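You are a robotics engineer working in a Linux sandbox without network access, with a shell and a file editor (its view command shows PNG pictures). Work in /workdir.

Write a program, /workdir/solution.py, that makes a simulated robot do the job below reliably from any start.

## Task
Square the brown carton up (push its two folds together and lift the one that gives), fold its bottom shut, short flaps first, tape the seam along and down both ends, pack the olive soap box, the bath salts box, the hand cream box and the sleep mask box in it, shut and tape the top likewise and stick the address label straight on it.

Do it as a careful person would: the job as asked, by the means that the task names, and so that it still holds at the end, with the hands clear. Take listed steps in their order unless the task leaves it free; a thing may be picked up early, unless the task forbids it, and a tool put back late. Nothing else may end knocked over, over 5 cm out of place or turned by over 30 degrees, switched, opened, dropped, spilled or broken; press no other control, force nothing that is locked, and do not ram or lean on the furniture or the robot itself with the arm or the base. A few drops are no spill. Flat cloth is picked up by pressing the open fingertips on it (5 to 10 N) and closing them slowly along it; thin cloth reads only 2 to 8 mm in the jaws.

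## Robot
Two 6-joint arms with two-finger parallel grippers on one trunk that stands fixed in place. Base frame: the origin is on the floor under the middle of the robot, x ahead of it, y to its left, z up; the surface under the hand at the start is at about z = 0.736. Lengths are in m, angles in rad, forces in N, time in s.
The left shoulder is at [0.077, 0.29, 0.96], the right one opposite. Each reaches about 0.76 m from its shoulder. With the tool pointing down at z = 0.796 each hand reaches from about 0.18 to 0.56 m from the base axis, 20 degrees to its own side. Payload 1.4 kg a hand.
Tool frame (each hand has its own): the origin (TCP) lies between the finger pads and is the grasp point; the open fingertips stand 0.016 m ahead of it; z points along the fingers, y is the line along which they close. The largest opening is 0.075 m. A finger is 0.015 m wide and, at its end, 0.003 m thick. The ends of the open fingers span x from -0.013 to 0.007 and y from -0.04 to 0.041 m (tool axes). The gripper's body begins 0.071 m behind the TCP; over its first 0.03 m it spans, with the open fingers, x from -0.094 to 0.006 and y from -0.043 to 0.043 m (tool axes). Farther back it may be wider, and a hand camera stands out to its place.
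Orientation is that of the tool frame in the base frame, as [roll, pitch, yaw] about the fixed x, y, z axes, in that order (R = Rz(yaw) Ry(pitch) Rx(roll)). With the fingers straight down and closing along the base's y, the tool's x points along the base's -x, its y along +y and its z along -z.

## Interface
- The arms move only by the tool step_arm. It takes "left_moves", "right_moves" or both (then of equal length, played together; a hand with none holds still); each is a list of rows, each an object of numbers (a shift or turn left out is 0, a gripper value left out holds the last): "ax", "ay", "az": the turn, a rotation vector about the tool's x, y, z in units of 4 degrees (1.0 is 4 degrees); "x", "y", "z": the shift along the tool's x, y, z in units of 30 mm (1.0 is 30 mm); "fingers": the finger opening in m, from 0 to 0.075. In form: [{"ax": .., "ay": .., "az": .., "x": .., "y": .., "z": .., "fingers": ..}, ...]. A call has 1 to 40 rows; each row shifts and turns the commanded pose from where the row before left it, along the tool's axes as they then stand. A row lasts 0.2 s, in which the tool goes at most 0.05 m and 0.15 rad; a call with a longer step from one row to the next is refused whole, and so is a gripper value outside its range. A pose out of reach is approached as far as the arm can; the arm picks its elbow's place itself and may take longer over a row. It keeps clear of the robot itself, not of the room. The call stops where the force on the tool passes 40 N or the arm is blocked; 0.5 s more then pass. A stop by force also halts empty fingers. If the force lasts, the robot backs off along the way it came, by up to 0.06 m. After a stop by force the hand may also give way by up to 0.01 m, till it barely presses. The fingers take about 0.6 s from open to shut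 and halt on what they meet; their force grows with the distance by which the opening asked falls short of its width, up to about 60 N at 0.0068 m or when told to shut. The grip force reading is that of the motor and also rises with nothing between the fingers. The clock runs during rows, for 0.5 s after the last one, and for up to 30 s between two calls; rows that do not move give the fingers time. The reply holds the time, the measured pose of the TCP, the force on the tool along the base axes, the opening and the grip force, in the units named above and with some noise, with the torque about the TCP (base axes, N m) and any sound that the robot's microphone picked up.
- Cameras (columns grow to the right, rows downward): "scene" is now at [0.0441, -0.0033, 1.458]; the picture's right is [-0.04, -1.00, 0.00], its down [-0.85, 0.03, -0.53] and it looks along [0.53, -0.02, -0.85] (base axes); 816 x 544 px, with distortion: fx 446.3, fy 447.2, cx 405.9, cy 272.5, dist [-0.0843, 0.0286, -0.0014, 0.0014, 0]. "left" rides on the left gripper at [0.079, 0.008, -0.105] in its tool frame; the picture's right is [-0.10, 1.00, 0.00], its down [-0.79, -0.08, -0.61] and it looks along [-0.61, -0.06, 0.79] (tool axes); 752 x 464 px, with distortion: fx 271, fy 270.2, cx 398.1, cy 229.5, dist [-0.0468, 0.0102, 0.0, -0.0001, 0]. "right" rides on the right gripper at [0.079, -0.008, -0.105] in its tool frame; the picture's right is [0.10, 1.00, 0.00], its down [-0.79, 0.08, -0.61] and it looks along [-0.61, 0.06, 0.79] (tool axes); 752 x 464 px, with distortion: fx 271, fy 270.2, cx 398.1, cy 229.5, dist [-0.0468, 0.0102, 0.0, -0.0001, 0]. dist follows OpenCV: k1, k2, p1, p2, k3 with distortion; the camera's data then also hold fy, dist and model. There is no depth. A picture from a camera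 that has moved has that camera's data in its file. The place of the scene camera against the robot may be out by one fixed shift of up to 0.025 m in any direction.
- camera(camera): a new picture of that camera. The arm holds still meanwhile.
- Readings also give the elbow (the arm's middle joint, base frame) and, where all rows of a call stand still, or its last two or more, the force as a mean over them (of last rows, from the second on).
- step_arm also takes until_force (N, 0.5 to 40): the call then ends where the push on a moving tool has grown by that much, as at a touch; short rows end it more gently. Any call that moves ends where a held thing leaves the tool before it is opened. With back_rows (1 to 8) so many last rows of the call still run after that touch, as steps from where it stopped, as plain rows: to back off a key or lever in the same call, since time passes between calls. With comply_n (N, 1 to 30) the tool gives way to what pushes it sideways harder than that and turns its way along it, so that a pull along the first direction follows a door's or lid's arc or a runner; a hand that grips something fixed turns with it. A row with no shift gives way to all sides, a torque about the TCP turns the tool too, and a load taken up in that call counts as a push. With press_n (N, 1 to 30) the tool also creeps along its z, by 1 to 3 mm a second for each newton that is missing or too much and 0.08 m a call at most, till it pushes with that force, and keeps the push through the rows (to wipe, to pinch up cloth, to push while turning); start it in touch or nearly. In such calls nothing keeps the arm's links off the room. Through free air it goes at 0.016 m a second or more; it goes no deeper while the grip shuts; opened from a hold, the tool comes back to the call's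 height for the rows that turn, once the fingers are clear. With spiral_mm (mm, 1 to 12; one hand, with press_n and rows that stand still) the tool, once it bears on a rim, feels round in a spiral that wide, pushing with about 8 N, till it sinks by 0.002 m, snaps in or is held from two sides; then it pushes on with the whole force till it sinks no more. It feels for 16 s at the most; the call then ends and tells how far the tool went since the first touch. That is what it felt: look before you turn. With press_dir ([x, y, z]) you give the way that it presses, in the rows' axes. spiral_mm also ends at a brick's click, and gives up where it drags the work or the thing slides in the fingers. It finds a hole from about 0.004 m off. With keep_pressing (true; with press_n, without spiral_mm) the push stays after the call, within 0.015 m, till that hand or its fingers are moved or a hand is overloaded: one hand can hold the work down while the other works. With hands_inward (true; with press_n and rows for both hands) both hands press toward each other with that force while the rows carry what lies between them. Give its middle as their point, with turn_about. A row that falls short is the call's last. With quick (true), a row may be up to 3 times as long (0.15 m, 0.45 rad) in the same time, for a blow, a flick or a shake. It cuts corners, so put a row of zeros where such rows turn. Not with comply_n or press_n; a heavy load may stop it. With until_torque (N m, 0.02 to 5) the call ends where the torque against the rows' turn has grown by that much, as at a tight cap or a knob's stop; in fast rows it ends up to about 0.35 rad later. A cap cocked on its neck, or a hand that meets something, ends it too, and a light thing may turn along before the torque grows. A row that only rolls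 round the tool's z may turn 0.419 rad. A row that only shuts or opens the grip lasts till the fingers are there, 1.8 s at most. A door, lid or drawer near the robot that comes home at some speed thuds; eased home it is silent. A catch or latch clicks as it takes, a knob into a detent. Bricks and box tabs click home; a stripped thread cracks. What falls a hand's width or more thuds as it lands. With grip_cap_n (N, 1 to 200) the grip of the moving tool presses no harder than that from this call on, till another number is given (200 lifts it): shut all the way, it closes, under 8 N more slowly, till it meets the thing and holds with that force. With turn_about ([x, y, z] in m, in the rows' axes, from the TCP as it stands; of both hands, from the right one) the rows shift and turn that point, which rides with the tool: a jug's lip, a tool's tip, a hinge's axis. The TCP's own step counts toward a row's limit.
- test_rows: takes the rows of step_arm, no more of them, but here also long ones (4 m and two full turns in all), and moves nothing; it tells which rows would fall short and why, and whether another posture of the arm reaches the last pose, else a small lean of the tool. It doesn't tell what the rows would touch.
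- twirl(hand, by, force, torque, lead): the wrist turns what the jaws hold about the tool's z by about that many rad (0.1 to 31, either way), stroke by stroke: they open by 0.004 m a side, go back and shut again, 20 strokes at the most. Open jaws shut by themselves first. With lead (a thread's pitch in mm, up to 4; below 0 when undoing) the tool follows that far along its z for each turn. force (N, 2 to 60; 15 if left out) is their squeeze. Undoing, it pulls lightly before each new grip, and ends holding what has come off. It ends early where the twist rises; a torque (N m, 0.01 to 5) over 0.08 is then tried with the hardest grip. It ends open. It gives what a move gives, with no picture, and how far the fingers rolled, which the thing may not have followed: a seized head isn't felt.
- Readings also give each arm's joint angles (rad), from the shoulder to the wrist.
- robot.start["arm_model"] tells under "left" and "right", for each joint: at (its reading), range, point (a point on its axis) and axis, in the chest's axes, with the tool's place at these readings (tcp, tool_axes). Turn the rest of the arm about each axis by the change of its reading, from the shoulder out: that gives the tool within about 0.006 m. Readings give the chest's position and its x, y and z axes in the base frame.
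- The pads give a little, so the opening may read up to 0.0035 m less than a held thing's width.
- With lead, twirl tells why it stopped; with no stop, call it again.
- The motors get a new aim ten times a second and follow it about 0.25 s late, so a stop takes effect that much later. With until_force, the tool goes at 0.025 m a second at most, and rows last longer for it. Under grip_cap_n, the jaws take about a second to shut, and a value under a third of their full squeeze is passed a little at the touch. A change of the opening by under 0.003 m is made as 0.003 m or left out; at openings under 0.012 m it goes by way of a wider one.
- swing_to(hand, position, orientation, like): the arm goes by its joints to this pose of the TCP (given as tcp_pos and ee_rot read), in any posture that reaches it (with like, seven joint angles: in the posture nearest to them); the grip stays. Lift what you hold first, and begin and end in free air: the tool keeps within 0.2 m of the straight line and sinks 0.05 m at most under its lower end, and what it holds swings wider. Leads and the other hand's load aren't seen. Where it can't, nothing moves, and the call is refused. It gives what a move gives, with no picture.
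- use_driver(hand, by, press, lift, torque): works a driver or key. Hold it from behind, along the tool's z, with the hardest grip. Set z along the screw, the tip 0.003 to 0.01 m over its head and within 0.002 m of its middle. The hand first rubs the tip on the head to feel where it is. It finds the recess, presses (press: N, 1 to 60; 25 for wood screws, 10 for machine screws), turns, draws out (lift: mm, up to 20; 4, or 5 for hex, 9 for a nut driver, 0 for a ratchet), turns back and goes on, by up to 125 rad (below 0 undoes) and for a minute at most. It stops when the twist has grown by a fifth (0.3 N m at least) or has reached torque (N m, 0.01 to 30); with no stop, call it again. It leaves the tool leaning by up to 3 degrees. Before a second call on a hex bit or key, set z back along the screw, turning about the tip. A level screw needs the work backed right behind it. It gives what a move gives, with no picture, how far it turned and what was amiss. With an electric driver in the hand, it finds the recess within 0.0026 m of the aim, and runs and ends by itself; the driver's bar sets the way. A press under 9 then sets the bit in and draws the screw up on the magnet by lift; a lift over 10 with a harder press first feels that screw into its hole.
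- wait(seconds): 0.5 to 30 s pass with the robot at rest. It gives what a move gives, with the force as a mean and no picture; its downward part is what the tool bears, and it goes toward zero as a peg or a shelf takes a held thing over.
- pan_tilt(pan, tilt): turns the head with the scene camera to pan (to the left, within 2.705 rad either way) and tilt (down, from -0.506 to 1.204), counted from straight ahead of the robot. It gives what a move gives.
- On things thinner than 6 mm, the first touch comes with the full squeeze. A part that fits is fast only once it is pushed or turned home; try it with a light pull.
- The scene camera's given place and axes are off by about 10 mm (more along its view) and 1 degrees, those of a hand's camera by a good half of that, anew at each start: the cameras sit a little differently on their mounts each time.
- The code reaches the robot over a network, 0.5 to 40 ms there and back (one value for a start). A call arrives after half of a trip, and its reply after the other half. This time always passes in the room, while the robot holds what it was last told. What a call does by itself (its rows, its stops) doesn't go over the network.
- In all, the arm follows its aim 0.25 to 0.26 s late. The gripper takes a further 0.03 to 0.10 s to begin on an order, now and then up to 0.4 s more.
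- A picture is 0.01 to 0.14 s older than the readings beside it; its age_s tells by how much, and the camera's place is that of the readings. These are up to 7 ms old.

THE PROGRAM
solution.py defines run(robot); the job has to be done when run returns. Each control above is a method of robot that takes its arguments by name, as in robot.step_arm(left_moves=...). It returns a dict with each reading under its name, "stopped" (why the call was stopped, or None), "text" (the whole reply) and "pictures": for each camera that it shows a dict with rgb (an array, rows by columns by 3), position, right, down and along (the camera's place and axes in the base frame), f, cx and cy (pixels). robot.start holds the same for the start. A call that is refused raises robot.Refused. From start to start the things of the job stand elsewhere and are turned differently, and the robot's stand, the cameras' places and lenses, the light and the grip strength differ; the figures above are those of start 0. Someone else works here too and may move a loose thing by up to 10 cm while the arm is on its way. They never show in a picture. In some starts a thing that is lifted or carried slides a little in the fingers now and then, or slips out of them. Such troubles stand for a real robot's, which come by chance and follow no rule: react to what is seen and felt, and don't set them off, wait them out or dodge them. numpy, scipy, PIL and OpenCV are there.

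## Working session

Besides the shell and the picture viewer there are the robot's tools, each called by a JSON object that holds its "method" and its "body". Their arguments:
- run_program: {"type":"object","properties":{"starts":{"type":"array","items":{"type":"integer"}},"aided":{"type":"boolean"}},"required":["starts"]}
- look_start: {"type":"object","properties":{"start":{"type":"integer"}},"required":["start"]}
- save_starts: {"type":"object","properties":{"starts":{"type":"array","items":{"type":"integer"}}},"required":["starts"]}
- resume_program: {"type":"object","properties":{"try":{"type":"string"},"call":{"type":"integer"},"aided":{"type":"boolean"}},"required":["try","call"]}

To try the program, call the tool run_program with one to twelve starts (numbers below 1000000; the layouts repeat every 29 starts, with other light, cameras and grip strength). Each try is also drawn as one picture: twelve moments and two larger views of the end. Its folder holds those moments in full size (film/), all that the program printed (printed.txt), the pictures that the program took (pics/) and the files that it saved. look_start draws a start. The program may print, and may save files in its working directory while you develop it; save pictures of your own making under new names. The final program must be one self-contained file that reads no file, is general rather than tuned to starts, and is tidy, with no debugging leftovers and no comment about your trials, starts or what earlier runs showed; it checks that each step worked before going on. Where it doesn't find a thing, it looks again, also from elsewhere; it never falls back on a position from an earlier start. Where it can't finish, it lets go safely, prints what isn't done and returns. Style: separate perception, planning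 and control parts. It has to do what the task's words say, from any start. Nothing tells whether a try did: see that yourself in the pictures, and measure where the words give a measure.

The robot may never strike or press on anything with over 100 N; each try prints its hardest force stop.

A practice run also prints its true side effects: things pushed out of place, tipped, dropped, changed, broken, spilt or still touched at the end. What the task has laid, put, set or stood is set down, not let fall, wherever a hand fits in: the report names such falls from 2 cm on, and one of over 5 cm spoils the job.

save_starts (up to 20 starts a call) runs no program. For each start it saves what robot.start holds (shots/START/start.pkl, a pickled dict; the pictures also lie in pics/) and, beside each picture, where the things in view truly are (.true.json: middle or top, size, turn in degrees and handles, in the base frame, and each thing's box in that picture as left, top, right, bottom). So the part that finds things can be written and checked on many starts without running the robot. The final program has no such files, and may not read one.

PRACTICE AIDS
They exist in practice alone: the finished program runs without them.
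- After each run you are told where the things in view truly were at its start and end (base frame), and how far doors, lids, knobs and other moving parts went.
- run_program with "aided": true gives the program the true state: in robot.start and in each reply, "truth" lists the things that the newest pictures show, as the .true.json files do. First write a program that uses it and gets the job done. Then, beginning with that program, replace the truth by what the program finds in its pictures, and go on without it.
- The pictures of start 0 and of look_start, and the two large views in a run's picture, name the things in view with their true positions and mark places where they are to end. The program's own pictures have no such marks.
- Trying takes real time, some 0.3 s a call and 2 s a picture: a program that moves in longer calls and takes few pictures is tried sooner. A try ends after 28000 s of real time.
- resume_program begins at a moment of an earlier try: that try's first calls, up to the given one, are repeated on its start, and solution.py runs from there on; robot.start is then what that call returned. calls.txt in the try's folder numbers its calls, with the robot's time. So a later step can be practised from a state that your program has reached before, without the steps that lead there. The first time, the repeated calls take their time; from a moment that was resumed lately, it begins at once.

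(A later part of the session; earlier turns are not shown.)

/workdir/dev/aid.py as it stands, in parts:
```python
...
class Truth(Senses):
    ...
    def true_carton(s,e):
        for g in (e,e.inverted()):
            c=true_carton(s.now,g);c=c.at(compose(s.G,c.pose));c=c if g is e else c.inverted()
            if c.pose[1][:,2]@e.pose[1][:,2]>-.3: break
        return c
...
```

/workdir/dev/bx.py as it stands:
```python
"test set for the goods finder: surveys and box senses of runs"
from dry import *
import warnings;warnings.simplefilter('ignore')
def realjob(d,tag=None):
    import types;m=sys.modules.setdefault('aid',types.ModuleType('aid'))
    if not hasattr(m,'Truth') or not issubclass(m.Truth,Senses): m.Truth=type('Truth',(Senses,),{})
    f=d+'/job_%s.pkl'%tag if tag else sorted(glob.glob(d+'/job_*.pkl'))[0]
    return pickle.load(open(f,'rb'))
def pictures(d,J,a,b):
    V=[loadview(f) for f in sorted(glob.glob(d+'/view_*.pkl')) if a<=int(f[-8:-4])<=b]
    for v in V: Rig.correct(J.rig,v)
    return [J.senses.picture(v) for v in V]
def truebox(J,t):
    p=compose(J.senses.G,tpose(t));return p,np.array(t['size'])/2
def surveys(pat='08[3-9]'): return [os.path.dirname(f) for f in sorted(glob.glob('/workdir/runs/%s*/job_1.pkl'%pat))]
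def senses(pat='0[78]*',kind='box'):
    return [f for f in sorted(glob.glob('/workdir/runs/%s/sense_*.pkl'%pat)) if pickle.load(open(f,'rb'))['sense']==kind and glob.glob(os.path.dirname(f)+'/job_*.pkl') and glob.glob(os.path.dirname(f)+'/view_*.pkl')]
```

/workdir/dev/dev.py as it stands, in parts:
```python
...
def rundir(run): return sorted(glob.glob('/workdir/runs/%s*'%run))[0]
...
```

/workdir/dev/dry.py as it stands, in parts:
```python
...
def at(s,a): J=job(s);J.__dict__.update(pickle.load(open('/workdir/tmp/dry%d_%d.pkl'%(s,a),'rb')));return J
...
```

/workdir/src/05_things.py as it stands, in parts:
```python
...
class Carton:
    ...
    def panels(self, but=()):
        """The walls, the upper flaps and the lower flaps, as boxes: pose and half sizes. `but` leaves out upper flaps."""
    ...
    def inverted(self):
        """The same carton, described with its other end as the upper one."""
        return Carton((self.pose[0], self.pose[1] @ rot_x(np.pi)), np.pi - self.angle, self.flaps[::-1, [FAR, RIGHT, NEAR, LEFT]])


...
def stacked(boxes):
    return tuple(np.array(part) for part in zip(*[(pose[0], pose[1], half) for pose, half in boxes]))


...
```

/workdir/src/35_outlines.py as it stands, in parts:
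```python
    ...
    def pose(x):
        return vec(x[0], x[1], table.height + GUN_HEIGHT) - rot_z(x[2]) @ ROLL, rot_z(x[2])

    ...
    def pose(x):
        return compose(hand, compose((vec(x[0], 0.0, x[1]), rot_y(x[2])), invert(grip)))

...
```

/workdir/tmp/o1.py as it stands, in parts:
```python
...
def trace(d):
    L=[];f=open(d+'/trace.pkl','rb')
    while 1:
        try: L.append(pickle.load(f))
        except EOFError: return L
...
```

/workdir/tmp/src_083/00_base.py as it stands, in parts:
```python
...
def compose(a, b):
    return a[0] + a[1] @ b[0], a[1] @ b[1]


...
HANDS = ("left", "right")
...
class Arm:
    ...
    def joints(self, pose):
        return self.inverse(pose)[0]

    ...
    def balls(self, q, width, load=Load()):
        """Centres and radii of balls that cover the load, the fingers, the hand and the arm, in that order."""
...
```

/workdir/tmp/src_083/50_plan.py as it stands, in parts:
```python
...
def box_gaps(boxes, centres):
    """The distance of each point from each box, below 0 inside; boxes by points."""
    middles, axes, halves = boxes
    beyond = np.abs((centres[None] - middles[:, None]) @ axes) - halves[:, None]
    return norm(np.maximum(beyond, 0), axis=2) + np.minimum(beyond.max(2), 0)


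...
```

```bash
cd /workdir && grep -n "FINGER_BALLS" -B1 -A12 src/00_base.py | head -50; cat > tmp/c1.py <<'E'
import sys;sys.path.insert(0,'/workdir/dev');sys.path.insert(0,'/workdir/tmp')
from bx import *
from o1 import trace
"c1.py run from to: nearest hand balls to the true carton's panels"
d=rundir(sys.argv[1]);J=realjob(d)[0];N='Nw Rw Fw Lw N R F L n r f l'.split()
for t in trace(d):
    if int(sys.argv[2])<=t['n']<=int(sys.argv[3]):
        c=true_carton(t['T']);c=c.at(compose(J.senses.G,c.pose));c=c if c.pose[1][2,2]>-.3 else c.inverted();o=[]
        for h in HANDS:
            ce,r=J.rig.arm[h].balls(J.rig.arm[h].joints(t['pose'][h]),t['w'][h]);g=box_gaps(stacked(c.panels()),ce)-r
            o.append(h[0]+' z%s '%np.round(c.pose[1].T@t['pose'][h][1][:,2],2)+' '.join('%s:%d/%.0f'%(N[k],g[k].argmin(),g[k].min()*1000) for k in range(12) if g[k].min()<.008))
        print(t['n'],*o)
E
python3 tmp/c1.py 084_start37 173 175; python3 tmp/c1.py 084_start33 194 196
```

```text
178-# Balls (x, y, z, radius) that cover one finger, from its inner face outward, and the rest of the hand.
179:FINGER_BALLS = np.array([(0.001, 0.001, 0.012, 0.004), (-0.004, 0.003, 0.002, 0.005)]
180-                        + [(x, 0.006, -0.012, 0.0065) for x in (-0.002, -0.018)]
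181-                        + [(x, 0.01, -0.03, 0.0105) for x in (-0.006, -0.023, -0.04)]
182-                        + [(x, 0.018, -0.057, 0.0165) for x in (-0.011, -0.042, -0.073)])
183-HAND_BALLS = np.array([(x, y, -0.086, 0.017) for x in (-0.079, -0.056, -0.032, -0.009) for y in (-0.029, 0.0, 0.029)]
184-                      + [(x, 0.0, -0.123, 0.01) for x in (0.0, 0.02, 0.04, 0.06)] + [(0.089, 0.0, -0.121, 0.02)]
185-                      + [(-0.044, 0.0, z, 0.031) for z in (-0.115, -0.14, -0.166)])
186-FOREARM_BALLS = np.array([(x, 0.0, 0.06, 0.038) for x in (0.245, 0.205, 0.165)]
187-                         + [(0.125, 0.0, 0.053, 0.04), (0.085, 0.0, 0.046, 0.046), (0.04, 0.0, 0.04, 0.055), (0.0, 0.0, 0.0, 0.05)])
188-
189-
190-# What a hand holds, in its tool frame: balls that cover it, its weight and where that acts, and its working point.
191-# `source` is a pose in which the hand can let go of it.
--
195-def hand_balls(width):
196:    finger = FINGER_BALLS + (0.0, width / 2, 0.0, 0.0)
197-    return np.vstack([finger, finger * (1, -1, 1, 1), HAND_BALLS])
198-
199-
200-class Arm:
201-    """The links of one arm, with its shoulder shifted from the nominal place."""
202-
203-    def __init__(self, hand, shift=(0.0, 0.0, 0.0)):
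204-        self.side = SIDE[hand]
205-        self.shoulder = vec(0.06, 0.3 * self.side, 0.96) + shift
206-
207-    def chain(self, q):
208-        """Tool pose, and a point and the axis of each joint."""
173 l z[ 0.96 -0.02 -0.28] N:0/-4 r z[-0.77  0.   -0.64] 
174 l z[ 0.96 -0.02 -0.28] N:0/-4 r z[-0.6   0.04 -0.8 ] R:6/-1
175 l z[ 0.95 -0.03 -0.3 ] N:0/-4 r z[-0.52  0.14 -0.84] Rw:0/-0 R:6/-7
194 l z[ 0.91 -0.02 -0.42] N:11/-6 r z[-0.69  0.08 -0.72] 
195 l z[ 0.91 -0.01 -0.42] N:11/-7 r z[-0.63  0.1  -0.77] R:0/-0
196 l z[ 0.91 -0.   -0.42] N:11/-6 r z[-0.57  0.08 -0.82] Rw:4/5 R:0/0
```

```bash
cd /workdir && wc -l src/*.py && cat src/60_moves.py
```

```text
   325 src/00_base.py
   142 src/05_things.py
   245 src/10_control.py
   159 src/20_pictures.py
   139 src/30_calib.py
   189 src/35_outlines.py
   177 src/40_carton.py
    81 src/45_senses.py
   126 src/50_plan.py
   194 src/55_rehearse.py
   714 src/60_moves.py
    97 src/70_perform.py
   347 src/80_job.py
  2935 total


# ======================================================================================
# Planning: the manoeuvres
# ======================================================================================
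# In this part the angles of hands, flaps and the gun are in degrees, and forces in N.

FLAT_BALLS = filling(FLAT_HALF + 0.002, 0.025)
CARTON_BALLS, HANGING_BALLS = filling((0.122, 0.092, 0.0), 0.03), filling((0.15, 0.085, LONG_HINGE + FLAP), 0.03)
SKEWED_BALLS = filling((0.158, 0.092, 0.0), 0.03)
FEET = CORNERS[::2] * (0.1, 0.07, 0.0)


def slanting(frame, along, across=0.0, roll=0.0):
    """The tool rotation that points down, leaning toward a frame's x and y; unrolled, it closes along that y."""
    return frame[1] @ rot_x(rad(across)) @ tool(0, along, roll)


def touching(frame, point, R, force=(0.0, 0.0, 0.0), at=TIP):
    """The tool pose that brings the fingertips to a point of a frame, and pushes with a force in its axes."""
    return pushing(holding(place(frame, point), R, at), frame[1] @ force)


def spot(do, height, *yaws):
    """A level pose between the arms, for the carton."""
    return vec(do.choose(0.3, 0.42, 0.62), do.choose(-0.32, -0.16, 0.0), height), rot_z(rad(do.choose(*yaws)))


def load_of(grip, balls, weight, centre=(0.0, 0.0, 0.0), point=None):
    """The load of a hand whose pose is `grip` in the frame of the thing that it holds."""
    return Load(np.column_stack([local(grip, balls[:, :3]), balls[:, 3]]), weight, local(grip, centre), TIP if point is None else local(grip, point))


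def slide(do, box, way, points, look):
    """Slide a box through some poses under closed fingertips, which press on these points of its top, given as shares of its size."""
    pose, points = box[0], {hand: vec(*point, 1.0) * box[1] for hand, point in points.items()}
    R = {hand: tool(do.choose(-110, -15 - 45 * SIDE[hand], 80), do.choose(0, 20, 55), do.choose(-90, 0, 90)) for hand in points}

    def tips(pose, lift, force, before=None):
        do.among([(pose, box[1])])
        drag = {hand: 0.4 * level(place(pose, points[hand]) - place(before, points[hand]) + 1e-6) if before else 0 * UP for hand in points}
        return {hand: pushing(touching(pose, points[hand] + lift * UP, R[hand]), force * (drag[hand] - UP)) for hand in points}

    do.mind(*(0.05 * (R[hand][2, 0] + 0.4 * abs(R[hand][2, 1]) + 0.25) for hand in points))   # the tips' camera side is slippery
    do.travel(0.0, **tips(pose, 0.025, 0))
    look()
    for force in (0, 4):
        do.move(0.012, **tips(pose, 0, force))
    for before, pose in zip([pose] + way, way):
        do.move(0.012, **tips(before, 0, 4, blend(before, pose, -0.1)))
        do.move(0.012, **tips(pose, 0, 4, before))
    for lift in (0, 0.03):
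        do.move(0.012, **tips(pose, lift, 0))


def slide_carton(do, carton, box, way):
    points = {hand: (-SIDE[hand] * do.choose(0.2, 0.65, 0.85), do.choose(-0.7, 0.0, 0.7)) for hand in HANDS}
    slide(do, box, way, points, partial(do.see, "carton", carton))


# ---- Squaring the carton up

def shift_flat(do, carton, following):
    """Slide the flat carton to where a manoeuvre can follow."""
    flat = flat_of(carton)
    goal = spot(do, flat[0][2], -120, -90, -60)
    bulge = vec(do.choose(-0.1, 0.0, 0.1), do.choose(-0.1, 0.0, 0.1), 0.0)
    way = [shifted(blend(flat, goal, t)[:2], 4 * t * (1 - t) * bulge) for t in np.linspace(0, 1, 6)[1:]]
    for pose in way:
        do.fit_in(pose, FLAT_BALLS, FEET * 0.6)
    slide_carton(do, carton, (flat, FLAT_HALF * (1, 1, 1.6)), way)
    do.ahead(following, carton.moved(flat, goal))
    return carton.moved(flat, goal)


def open_up(do, carton, depths):
    """Push the flat carton's folds together and lift the right one until the walls stand; gives it as it then lies.

    It gives only if the fingertips meet its folds just under their seams, by `depths`. So the hands lean, and each rests its
    idle finger on something: the right one on the carton, which tips its left fold up, and the left one on the table."""
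    flat, across = flat_of(carton), {"left": do.choose(-8, 0, 28), "right": do.choose(-8, 0, 18)}
    heights = {"left": 0.0091 - depths["left"] - 0.008 * rad(abs(across["left"])), "right": 0.0048 + depths["right"]}     # tip over tip
    leans = {"left": [do.choose(28, 32, 36)] * 2, "right": [19, do.choose(19, 21, 30)]}
    opening = {hand: heights[hand] / np.sin(rad(leans[hand][0])) / np.cos(rad(across[hand])) for hand in HANDS}
    offset, raised = dict.fromkeys(HANDS, np.zeros(3)), 0.0106 - depths["left"]

    def tip(hand, x, z=raised, force=(0, 0, 0), angle=0.0):
        R = slanting(flat, SIDE[hand] * np.interp(angle, (0, 7), leans[hand]), across[hand], -90)
        return shifted(touching(flat, (x, 0.0, z), R, force, TIP - opening[hand] / 2 * Y), offset[hand])

    def lift(angle, radius, force):
        x, _, z = vec((LONG - SHORT) / 2, 0.0, BOARD) + rot_y(-rad(angle)) @ (radius, 0.0, -0.008 * angle / 88)
        push = -force * unit((x + FLAT_HALF[0], 0.0, z - raised))
        do.among(lying(flat, rad(angle)).panels()[LEFT::4] if angle > 70 else [])
        do.move(0.008, left=tip("left", -0.192, force=(-push[0], 0, -2.5 - force / 15)), right=tip("right", x, z, push, angle))
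        return x, z

    def slack():
        lags = do.see("lags", dict.fromkeys(HANDS, np.zeros(3)))
        return (lags["right"] - lags["left"]) @ flat[1][:, 0]

    do.among([(above(flat, BOARD), vec(*FLAT_HALF[:2], BOARD))])
    do.fit_in(flat, np.zeros((1, 4)), [(-0.23, -0.02, 0.0), (0.19, -0.02, 0.0)])
    do.travel(opening["left"], left=tip("left", -0.2, 0.05))
    do.travel(opening["right"] + 0.012, right=tip("right", 0.19, 0.04))
    flat = flat_of(do.see("carton", carton))
    do.move(0.015, settle=HANDS, left=tip("left", -0.2, 0.03), right=tip("right", 0.19, 0.02))
    do.move(0.006, left=tip("left", -0.2, force=(0, 0, -3)), right=tip("right", 0.19, BOARD, (0, 0, -3.5)))
    do.grip(right=opening["right"])
    offset = do.see("lags", offset)
    offset = {**offset, "right": offset["right"] + flat[1][:, 0] * ((offset["left"] - offset["right"]) @ flat[1][:, 0])}
    flat = shifted(flat, -0.008 * flat[1][:, 0])
    do.move(0.004, left=tip("left", -0.192, force=(0, 0, -3)), right=tip("right", 0.189, BOARD, (-2, 0, -3)))
    do.move(0.004, left=tip("left", -0.192, force=(10, 0, -4)), right=tip("right", 0.19, BOARD, (-10, 0, -4.5)))
    lift(3, SHORT, 10)
    lift(7, SHORT, 10)
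    before = slack()
    for force in (22, 28, 33):
        for stage in ((9, SHORT, force), (15, SHORT, force), (28, SHORT, 10)):
            lift(*stage)
        if slack() < before + 0.005:
            break
        lift(9, SHORT, 10)
    else:
        lift(2, SHORT, 10)
        do.move(0.008, left=[tip("left", -0.192), tip("left", -0.21, 0.045)], right=[tip("right", 0.19, BOARD), tip("right", 0.2, 0.04)])
        return lying(flat, carton.angle)
    for stage in ((40, 0.159, 4), (60, 0.158, 3), (75, 0.15, 2), (90, 0.148, 1.5)):
        x, z = lift(*stage)
    do.among([])
    do.move(0.012, right=[tip("right", x + 0.02, z + 0.02, angle=90), tip("right", x + 0.125, z + 0.02, angle=90)])
    do.move(0.02, left=[tip("left", -0.205, 0.02, angle=90), tip("left", -0.215, 0.1, angle=90)])
    carton = lying(flat, rad(26))
    do.ahead(lift_and_shear, carton, {hand: flap_grip(do, hand) for hand in HANDS})
    return carton


def flap_grip(do, hand):
    """A hand's pose in the frame of the short flap that it holds by the free edge."""
    along = do.choose(-0.045, -0.03, 0.03) if hand == "left" else do.choose(-0.035, 0.0, 0.03)
    return vec(along, 0.0, FLAP - 0.022), tool(0, do.choose(-30, 0, 30), 180 * (hand == "left"))


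def lift_and_shear(do, carton, grips):
    """Lift the lying carton by its short flaps, and shear it past square so that it will stay nearly square."""
    own = grips["left"][0], rot_x(rad(do.choose(64, 73, 78)) - carton.angle) @ grips["left"][1]
    outward = carton.pose[1][:, 2]
    do.among(carton.panels())
    do.travel(0.05, left=shifted(compose(carton.flap(LEFT), own), 0.025 * outward + 0.005 * UP))
    carton = do.see("carton", carton)
    first = compose(carton.flap(LEFT), own)
    do.among(carton.panels(but=[LEFT]))
    do.move(0.015, settle=["left"], left=first)
    do.grip(left=0.028)
    do.among([])
    do.move(0.01, {"left": 0.0}, left=shifted(first, 0.04 * UP - 0.005 * outward))
    do.take("left", BOARD, Load(weight=0.5))

    middle = vec(do.choose(0.4, 0.46, 0.52), do.choose(-0.12, 0.0, 0.08), carton.wall(NEAR)[0][2] + do.choose(0.24, 0.27, 0.34))
    aloft = middle, rot_z(rad(do.choose(-20, 0, 20))) @ rot_y(-rad(do.choose(40, 55, 65))) @ rot_z(-SQUARE)
    held = Carton(aloft, rad(do.choose(38, 50, 65))).flap(LEFT)
    hanging = Carton(aloft, rad(62)).folded([LEFT], -17)
    lifted = compose(above(first, 0.22), invert(grips["left"]))
    for t in (0.6, 1.0):
        hanging = hanging.moved(hanging.flap(LEFT), blend(lifted, held, t))
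        do.fit_in(hanging.pose, HANGING_BALLS)
    do.move(0.02, settle=["left"], left=[above(first, 0.22), compose(held, grips["left"])])
    hanging = do.see("hanging", hanging)

    second = compose(hanging.flap(RIGHT), grips["right"])
    do.among(hanging.panels())
    do.travel(0.06, right=backed(second, 0.055))
    do.move(0.015, settle=["right"], right=second)
    do.take("right", BOARD)
    do.among([])
    for angle, hold in ((70, 0), (100, 0), (134, 10), (82, 0)):
        carton = Carton(aloft, rad(angle))
        do.move(0.015, hold=hold, **{hand: compose(carton.flap(END_WALL[hand]), grips[hand]) for hand in HANDS})
    return carton


def stand_up(do, carton):
    """Square the lying carton up in the air, and stand it on its lower flaps."""
    grips, height = {hand: flap_grip(do, hand) for hand in HANDS}, carton.wall(NEAR)[0][2] - BOARD / 2
    aloft = lift_and_shear(do, carton, grips)
    carton = Carton(spot(do, height + LONG_HINGE + FLAP, -105, -82, -60), rad(67))
    do.fit_in(carton.pose, SKEWED_BALLS, FEET)
    do.fit_in(blend(aloft.pose, above(carton.pose, 0.07), 0.6), HANGING_BALLS)
    carried, down = (compose(carton.flap(RIGHT, UPPER, rad(angle)), grips["right"]) for angle in (-12, -4))
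    do.bear("right", Load(weight=0.5, source=down))
    do.release("left", 0.04)
    do.move(0.02, left=backed(compose(aloft.flap(LEFT), grips["left"]), 0.06))
    do.among(aloft.panels())
    do.rest("left")
    do.among([])
    do.move(0.02, settle=["right"], right=[above(carried, 0.07), above(carried, 0.025)])
    do.move(0.008, right=[carried, pushing(down, -1.5 * UP)])
    do.release("right", 0.03)
    do.move(0.02, right=backed(down, 0.06))
    do.ahead(tuck, carton, DEEPEST)
    return carton


# ---- Folding

DEEPEST = 135       # a flap that is bent in so far stays nearly level


def on_flap(carton, hand, angle, along, R, force, at=TIP):
    """The pose in which a hand pushes its short flap shut with its fingertips. The crease gets softer as it bends."""
    force *= np.interp(angle, (60, 110), (1, 0.8))
    return touching(carton.flap(END_WALL[hand], UPPER, rad(angle)), (along, -BOARD / 2, 0.055), R, force * Y, at)


def bearing(pose, other):
    """A hand's pose in which it holds the carton against the push of the other one."""
    return pushing(pose, -push_of(other) * (1, 1, 0))


def tuck(do, carton, deepest):
    """Turn the carton square by its short flaps, and bend the left one in between the long ones, which keeps it so.

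    The left hand begins that with the flap in its grip; then it opens, and pushes on with its outer finger."""
    grip = vec(do.choose(-0.03, 0.0, 0.02), 0.0, FLAP - 0.022), tool(0, do.choose(-30, 0, 35))
    along, across, share = do.choose(0.0, 0.015, 0.035), (do.choose(-10, 15, 35), do.choose(0, 20, 40)), do.choose(0.0, 0.5, 1.0)

    def hands(carton, bend=0, force=0.0):
        first, opening = deg(carton.flaps[UPPER, LEFT]), BOARD if bend <= 12 else 0.036
        R = carton.wall(LEFT)[1] @ rot_x(rad(np.interp(bend, (0, 12, 60), (-first, -first - 12, 24))))
        R = R @ tool(0, -np.interp(bend, (12, 110), across), 180)
        left = on_flap(carton, "left", first + bend, along, R, force, TIP + opening / 2 * Y)
        return {"left": left, "right": bearing(compose(carton.flap(RIGHT), grip), left)}

    def ways(stages):
        return {hand: [stage[hand] for stage in stages] for hand in HANDS}

    do.among(carton.panels())
    do.travel(0.04, **{hand: backed(hands(carton)[hand], 0.055) for hand in reversed(HANDS)})
    carton = do.see("carton", carton)
    do.among(carton.panels(but=ENDS))
    do.move(0.015, **hands(carton))
    for hand in HANDS:
        do.take(hand, BOARD)
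    turns = [Carton(compose(carton.pose, (np.zeros(3), rot_z(share * (carton.angle - angle)))), angle, carton.flaps)
             for angle in np.linspace(carton.angle, rad(91), 3)[1:]]
    carton = Carton(turns[-1].pose, SQUARE, carton.flaps)
    do.fit_in(carton.pose, CARTON_BALLS, FEET)
    do.among([])
    do.move(0.01, **ways([hands(one) for one in turns]))
    do.among(carton.panels(but=ENDS))
    last = min(deepest, 120) - deg(carton.flaps[UPPER, LEFT])
    do.move(0.008, **hands(carton, 12, 2.5))
    do.move(0.012, {"left": 0.036}, **hands(carton, 20, 4))
    do.move(0.008, hold=5, **ways([hands(carton, bend, 4.8) for bend in np.linspace(36, last, 5)]))
    do.move(0.015, **ways([hands(carton, bend) for bend in (last - 25, 70, 40)]))
    do.release("right", 0.03)
    do.move(0.02, **{hand: backed(pose, 0.055) for hand, pose in hands(carton, 40).items()})
    do.ahead(fold_flaps, carton.folded([LEFT], 70), DEEPEST)
    return carton.folded([LEFT], 70)


def long_flap_grip(carton, hand, tilt, angle, force=0.0):
    """The pose in which a hand holds its long flap by the corner at its own end of the carton."""
    grip = vec(-0.1, 0.0, 0.07), tool(0, 90 - tilt, 90 - 90 * SIDE[hand])
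    return pushing(compose(carton.flap(SIDE_WALL[hand], UPPER, rad(angle)), grip), -force * UP)


def fold_flaps(do, carton, deepest):
    """Fold the right flap and then the long ones. The left hand ends holding the near flap, which stands half open."""
    tilt = {"left": do.choose(10, 25, 45), "right": do.choose(25, 45, 65)}
    first = deg(carton.flaps[UPPER])

    def grip(hand, angle=None, force=0.0):
        return long_flap_grip(carton, hand, tilt[hand], deg(carton.flaps[UPPER, SIDE_WALL[hand]]) if angle is None else angle, force)

    def approach(hand, twist):
        R = grip(hand, deg(carton.flaps[UPPER, SIDE_WALL[hand]]) + twist)[1]
        do.among(carton.panels())
        do.travel(0.04, **{hand: (backed(grip(hand), 0.05)[0], R)})
        return R

    def seize(hand, R):
        do.among(carton.panels(but=ENDS + (SIDE_WALL[hand],)))
< truncated lines 299-393 >
... lift) for t in (0.0, 0.5, 1.0)])
    lay_gun(do, goal, grip)
    return goal


def taping_grip(do):
    """The right hand's pose on the gun for taping; the wrist reaches it only if the gun lies well turned to the left."""
    return vec(-0.06, HANDLE[0][0][1], -0.003), tool(180, do.choose(-15, 0, 8))


def tape(do, carton, gun):
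    grip = taping_grip(do)
    gun = take_gun(do, gun, grip, carton.panels())
    do.move(0.025, right=above(compose(gun, grip), 0.08))
    carton, grip = run_tape(do, carton, grip)
    do.travel(right=above(compose(gun, grip), 0.05))
    lay_gun(do, gun, grip, carton.panels())
    return carton


def run_tape(do, carton, grip):
    """Press the long flaps shut and tape up the right end, along the seam and down the left end, where the blade cuts."""
    wall, top = END + 0.0125, TOP + 0.0125

    def roller(x, z, elevation, force=(0.0, 0.0, 0.0)):
        pose = holding((x, 0.0, z), rot_y(rad(elevation)) @ rot_x(SQUARE), ROLLER)
        return pushing(compose(compose(carton.pose, pose), grip), carton.pose[1] @ force)

    def roll(*where, **left):
        do.move(0.008, steer=["right"], right=roller(*where), **left)

    rising, falling = do.choose(100, 108, 114), do.choose(34, 40, 43)
    do.among(carton.panels())
    do.bear("right", gun_load(grip))
    do.travel(right=roller(wall + 0.035, 0.01, rising))
    grip = do.see("gun_grip", grip)
    do.bear("right", gun_load(grip))

    press = partial(touching, carton.pose, R=slanting(carton.pose, do.choose(35, 45, 60)))
    do.travel(OPEN, left=press((-0.075, 0.0, TOP + 0.08)))
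    do.see("carton", carton)
    do.among(carton.panels(but=ENDS + SIDES))
    shut = carton.shut(UPPER)
    do.move(0.012, left=press((-0.075, 0.0, TOP + (0.0 if shut else 0.04)), force=(0, 0, 0 if shut else -5)))
    do.move(0.012, {"left": 0.035}, left=press((-0.075, 0.0, TOP), force=(0, 0, -12)))
    carton = do.see("carton", carton.folded(ENDS + SIDES, 90))
    do.among(carton.panels())

    do.move(0.015, settle=["right"], right=roller(wall + 0.012, -0.003, rising))
    roll(wall, -0.003, rising, -5 * X, left=press((-0.075, 0.0, TOP), force=(3, 0, -12)))
    roll(wall, 0.022, rising, -5 * X)
    roll(wall, 0.042, rising, -4 * X)
    roll(wall, top + 0.004, 104, left=press((-0.075, 0.0, TOP), force=(0, 0, -12)))
    roll(0.097, top + 0.004, 100)
    roll(0.097, top, 98, -7 * UP)
    roll(0.06, top, 90, -7 * UP)

    do.move(0.025, left=press((-0.115, 0.0, TOP + 0.05)))
    R = carton.pose[1] @ tool(do.choose(-90, -35, 20), do.choose(20, 50, 62), do.choose(-100, -25, 50))
    steady = partial(touching, carton.pose, (do.choose(-0.09, -0.06, 0.05), do.choose(0.05, 0.06, 0.066), TOP), R)
    do.travel(0.0, left=above(backed(steady(), 0.03), 0.01))
    for x in (0.02, -0.03, -0.07):
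        roll(x, top, 80 + 200 * x, -7 * UP)
    do.move(0.012, left=[steady(), steady((0, 0, -12))])
    roll(-0.102, top, 62, -6 * UP)
    roll(-0.104, top + 0.002, 62)
    roll(-wall - 0.006, top + 0.002, 55)
    roll(-wall - 0.006, 0.04, falling)
    for z, elevation in ((0.04, falling), (0.018, falling), (-0.003, falling), (-0.003, 52), (-0.003, 58)):
        roll(-wall, z, elevation, 4.5 * X, left=steady((-3, 0, -12)))
    roll(-wall - 0.03, -0.003, 56, left=steady((0, 0, -10)))
    do.move(0.02, left=[steady(), above(backed(steady(), 0.03), 0.01)])
    do.rest("left")
    return carton, grip


# ---- Turning the carton over, and moving it

def roll_over(do, carton, height, lifts):
    """Pinch the carton's end walls between the closed fingertips, and roll it a quarter turn away from the robot at these heights."""
    R = {hand: rot_x(rad(do.choose(35, 65, 95))) @ tool(0, SIDE[hand] * do.choose(35, 50, 66), do.choose(-105, -90, -75)) for hand in HANDS}

    def tips(pose, gap, force, down=0.0):
        return {hand: touching(pose, -SIDE[hand] * (END + gap) * X, pose[1] @ R[hand], SIDE[hand] * force * X - down * pose[1][2]) for hand in HANDS}

    start = place(carton.pose, -0.012 * UP), rot_z(heading(carton.pose[1][:, 0]))
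    goal = spot(do, height, -115, -88, -60)
    way = [compose(blend((vec(*start[0][:2], height), start[1]), goal, t), (lift * UP, rot_x(-rad(angle))))
           for t, angle, lift in zip((0.4, 1, 1, 1), (10, 45, 80, 88), lifts)]
    do.among(carton.panels())
    do.travel(0.0, **tips(start, 0.025, 0))
    do.see("carton", carton)
    do.move(0.01, **tips(start, 0, 0))
    do.move(0.01, **tips(start, 0, 11))
    do.among([])
    for pose in way[:-1]:
        do.move(0.015, **tips(pose, 0, 11, -0.5))
    for gap, force, down in ((0, 11, 1.5), (0, 0, 0), (0.025, 0, 0)):
        do.move(0.01, **tips(way[-1], gap, force, down))
    carton = carton.moved(start, compose(goal, (lifts[-1] * UP, rot_x(-SQUARE))))
    do.fit_in(above(goal, 0.03), CARTON_BALLS, FEET)
    do.fit_in((place(carton.pose, -0.045 * UP), goal[1]), CARTON_BALLS, [(0.0, 0.05, 0.0)])
    return carton


def lay_down(do, carton, height):
    carton = roll_over(do, carton, height, (0.15, 0.155, 0.11, 0.084))
    do.ahead(roll_over, carton, height, (0.11, 0.118, 0.09, 0.0645))
    return carton


def set_upright(do, carton, height, following):
    carton = roll_over(do, carton, height, (0.11, 0.118, 0.09, 0.0645)).inverted()
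    do.ahead(following, carton)
    return carton


def shift_shut(do, carton, following):
    """Slide the carton, whose upper end is shut, to where a manoeuvre can follow."""
    goal = spot(do, carton.pose[0][2], -115, -80, -35)
    way = [blend(carton.pose, goal, t)[:2] for t in (1 / 3, 2 / 3, 1)]
    for pose in way:
        do.fit_in(pose, CARTON_BALLS, FEET)
    slide_carton(do, carton, (carton.pose, vec(END, SHORT / 2 + BOARD, TOP)), way)
    do.ahead(following, carton.at(goal))
    return carton.at(goal)


def shift_open(do, carton, following, wall):
    """Take the open carton by the flap of a wall, and draw it to where a manoeuvre can follow."""
    hand = "left" if wall in (LEFT, NEAR) else "right"
    own = vec(do.choose(-0.42, -0.1, 0.3) * (LONG, SHORT)[wall % 2], 0.0, FLAP - 0.018), tool(0, do.choose(-35, 15, 75), 180 * (wall >= FAR))

    def grip(carton):
        return compose(carton.flap(wall), own)

    do.among(carton.panels())
    do.travel(0.04, **{hand: backed(grip(carton), 0.06)})
    carton = do.see("carton", carton)
    do.among(carton.panels(but=[wall]))
    do.move(0.015, **{hand: grip(carton)})
    do.take(hand, BOARD)
    return draw(do, carton, hand, grip, following, -115, -80, -30)


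def shifts(carton, following):
    """The manoeuvres that move the carton, as it now is, to where another can follow."""
    if not carton.stands():
        ways = [shift_flat] if carton.angle < rad(17) else []
    elif carton.shut(UPPER):
        ways = [shift_shut]
    else:
        ways = [partial(shift_open, wall=wall) for wall in range(4) if carton.flaps[UPPER, wall] < rad(62 if wall in SIDES else 30)]
    return [partial(way, carton=carton, following=following) for way in ways]


# ---- Packing

QUARTERS = ((-1, 1), (1, 1), (-1, -1), (1, -1))
GENTLE = 14


def box_grip(do, half, *leans):
    """A hand's pose on one of the goods, which it holds across its width."""
    return holding((do.choose(-1, 0, 1) * (half[0] - 0.016), 0.0, max(half[2] - 0.024, 0.006 - half[2])), tool(0, do.choose(*leans)))


def pick_box(do, hand, name, box, grip, around):
    """Take one of the goods. The fingers may come at it askew and nudge its neighbours, and draw it out sideways."""
    (pose, half), opening = box, min(2 * box[1][1] + 0.024, OPEN)
    askew = compose((do.choose(-0.5, 0.0, 0.5) * (opening / 2 - half[1]) * Y, rot_x(rad(do.choose(-12, 0, 12)))), grip)
    aside = vec(do.choose(-0.05, 0.0, 0.05), do.choose(-0.05, 0.0, 0.05), 0.0)

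    def at(shift, height):
        return compose(pose, shifted(askew, shift + height * UP))

    do.among([box] + around)
    do.travel(opening, **{hand: at(aside * X, 0.06)})
    pose = do.see("box", pose, name, half, hand)
    do.among([(pose, half)] + around)
    do.mind(2 * box_gaps(stacked(around), place(at(0, 0), TIP + np.outer((-1, 1), opening / 2 * Y))).min() - 0.006)
    do.move(0.02, settle=[hand], **{hand: at(0.8 * aside * X, 0.04)})
    do.move(0.012, **{hand: at(0, 0)})
    do.take(hand, 2 * half[1], load_of(grip, filling(half, 0.012), 1.0), GENTLE)
    do.among(around)
    do.move(0.02, **{hand: [at(0.8 * aside, 0.018), at(aside, 0.05)]})


def put_box(do, hand, box, grip, entry, around, look=lambda: None):
    """Bring a box down from a height to its place, and let go of it. It may come down on an edge, and rock flat."""
    tilt = rad(do.choose(-26, 0, 26))
    pose = compose(box[0], compose(((0.003 + abs(tilt) * box[1][1]) * UP, rot_x(tilt)), grip))
    over = (pose[0] + (do.choose(-0.04, 0.0, 0.04), do.choose(-0.04, 0.0, 0.04), entry),
            turn(rad([do.choose(-25, 0, 25), do.choose(-25, 0, 25), 0.0])) @ pose[1])
    way = [(pose[0] + (over[0] - pose[0]) * (t * t, t * t, t), blend(pose, over, t * t)[1]) for t in (1.0, 0.75, 0.5, 0.3, 0.15)]
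    do.among(around)
    do.travel(**{hand: over})
    look()
    try:
        do.move(0.015, settle=[hand], **{hand: way[1:3]})
        do.move(0.01, **{hand: way[3:] + [pose]})
        do.release(hand, 0.009)
    finally:
        do.withdraw(hand, way[::-1])


def put_in(do, hand, half, grip, carton, packed, loose=()):
    """Set a box down in the next quarter of the carton; it and those packed before are given in the carton's frame.

    The far row goes close to its wall, and gives way up to that when the fingers bring the near row."""
    quarter = QUARTERS[len(packed)]
    x = half[0] + do.choose(0.003, 0.008, 0.015)
    y = SHORT / 2 - half[1] - do.choose(0.007, 0.009, 0.012) if quarter[1] > 0 else do.choose(-0.04, -0.025, -0.005)
    box = (vec(quarter[0] * x, y, half[2] - SHORT_HINGE + BOARD / 2), rot_z(np.pi * (quarter[0] > 0))), half
    walls = [(compose(pose, (-0.034 * Y, np.eye(3))), size + (0.0, 0.03, 0.0)) for pose, size in carton.panels()[:8]]
    do.mind(1.0, *(box_gaps(stacked([other]), corners((box[0], half + 0.002 * Y))).min() for other in packed))

    def look():
        do.see("carton", carton)
        do.among(walls + within_frame(carton.pose, [(shifted(pose, 0.008 * Y * (pose[0][1] > 0)), size) for pose, size in packed]))

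    put_box(do, hand, within_frame(carton.pose, [box])[0], grip, 0.19, carton.panels() + list(loose), look)
    return box


def try_packing(do, carton, halves, hand, packed=()):
    """A rehearsal of packing boxes of these half sizes. The right hand needs room beside the carton, where it is handed them."""
    do.mind(-0.1 * (carton.pose[0][1] + 0.16) if hand == "right" else 1.0)
    for half in halves:
        do.take(hand, 2 * half[1])
        packed = [*packed, put_in(do, hand, half, box_grip(do, half, -30, -10, 20), carton, packed)]


def pack(do, carton, hand, name, box, packed, loose):
    grip = box_grip(do, box[1], -30, -10, 20)
    pick_box(do, hand, name, box, grip, carton.panels() + loose)
    return put_in(do, hand, box[1], grip, carton, packed, loose)


def move_box(do, hand, name, box, goal, around):
    grip = box_grip(do, box[1], -40, 0, 45)
    pick_box(do, hand, name, box, grip, around)
    put_box(do, hand, (goal, box[1]), grip, 0.06, around)
    return goal


def draw_box(do, hand, name, box):
    """Slide one of the goods out of a tight spot, to where it can be taken."""
    shift = vec(do.choose(-0.2, -0.06, 0.1), do.choose(-0.12, 0.0, 0.12), 0.0)
    way = [shifted(box[0], t * shift) for t in (0.3, 0.65, 1.0)]
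    for pose in way:
        do.fit_in(pose, filling(box[1] - 0.008, 0.008), CORNERS[::2] * box[1])
    slide(do, box, way, {hand: (0.0, 0.0)}, partial(do.see, "box", box[0], name, box[1], hand))
    do.ahead(lambda do: pick_box(do, hand, name, (way[-1], box[1]), box_grip(do, box[1], -40, 0, 45), TRUNK))
    return way[-1]


# ---- Labelling

LABEL_SPOT = vec(0.0, -0.037, TOP), np.eye(3)
LABEL_LOAD = Load(np.array([(0.0, 0.0, 0.075, 0.05)]))


def pinch(label, hold, x, z, pitch):
    """The left hand's pose at the label's free end; `hold` is its turn and its offset across the label."""
    return compose(label, holding((x, hold[1], z), tool(hold[0], pitch, 90)))


def take_label(do, carton, label):
    """Peel the label off its feeder by its free end; gives the hold on it."""
    hold, pitch = (do.choose(-25, 0, 25), do.choose(-0.015, 0.0, 0.015)), do.choose(52, 65, 75)
    do.mind(0.25 * (box_gaps(stacked([carton.bounds()]), place(label, [(-0.13, -0.03, 0.0)])).min() - 0.05))
    do.among(carton.panels() + within_frame(label, [FEEDER]))
    do.travel(0.036, left=pinch(label, hold, -0.075, 0.002, pitch))
    at = partial(pinch, do.see("label", label), hold, pitch=pitch)
    do.move(0.012, settle=["left"], left=[at(-0.07, -0.003), at(-0.039, -0.003)])
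    do.take("left", 0.0)
    do.move(0.008, left=[at(-0.044, 0.017), at(-0.059, 0.057)])
    do.move(0.015, left=at(-0.099, 0.137))
    do.bear("left", LABEL_LOAD)
    do.ahead(lay_label, carton, hold)
    return hold


def dabbing(do):
    """The right hand's rotation for dabbing, in the label's axes."""
    return tool(do.choose(-22, 0, 22), -do.choose(5, 25, 45), 180)


def dabs(label, R, *places):
    """The right hand's poses as it dabs the label down at some places along it."""
    return [touching(label, (x, 0.0, z), label[1] @ R, -force * UP) for x in places for z, force in ((0.014, 0), (0, 0), (0, 7), (0.014, 0))]


def lay_label(do, carton, hold):
    """Lay the label on the near half of the top and dab its far end down."""
    pitch, R = do.choose(52, 60, 66), dabbing(do)

    def goal():
        return compose(carton.pose, LABEL_SPOT)

    def at(*points):
        return [pinch(goal(), hold, x, z, pitch) for x, z in points]

    do.among(carton.panels())
    do.bear("left", LABEL_LOAD)
    do.travel(0.045, right=above(dabs(goal(), R, 0.12)[0], 0.035))
    do.travel(left=at((-0.013, 0.11))[0])
    carton = do.see("carton", carton)
    do.bear("left", Load())
    do.move(0.01, left=at((-0.013, 0.062), (-0.029, 0.04), (-0.038, 0.012)))
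    do.move(0.015, right=dabs(goal(), R, 0.04, 0.015)[:-1])
    do.release("left", 0.014)
    do.move(0.01, left=at((-0.075, 0.018), (-0.13, 0.06)))
    do.move(0.015, right=above(dabs(goal(), R, 0.015)[0], 0.03))


def smooth_label(do, carton, label):
    way = dabs(label, dabbing(do), 0.045, 0.022, 0.0, -0.022, -0.045)
    do.among(carton.panels())
    do.travel(0.045, right=above(way[0], 0.02))
    do.see("carton", carton)
    do.move(0.015, right=way + [above(way[-1], 0.02)])


# ---- Getting clear after a trouble

def back_off(do, hand, pose, work):
    """Lift a hand from where it is."""
    back = backed(pose, do.choose(0.0, 0.04, 0.06))
    do.among(work)
    do.move(0.015, **{hand: [back, above(back, do.choose(0.0, 0.05, 0.06))]})


def put_back(do, hand, source):
    do.travel(**{hand: above(source, 0.06)})
    do.move(0.012, **{hand: above(source, 0.002)})
```

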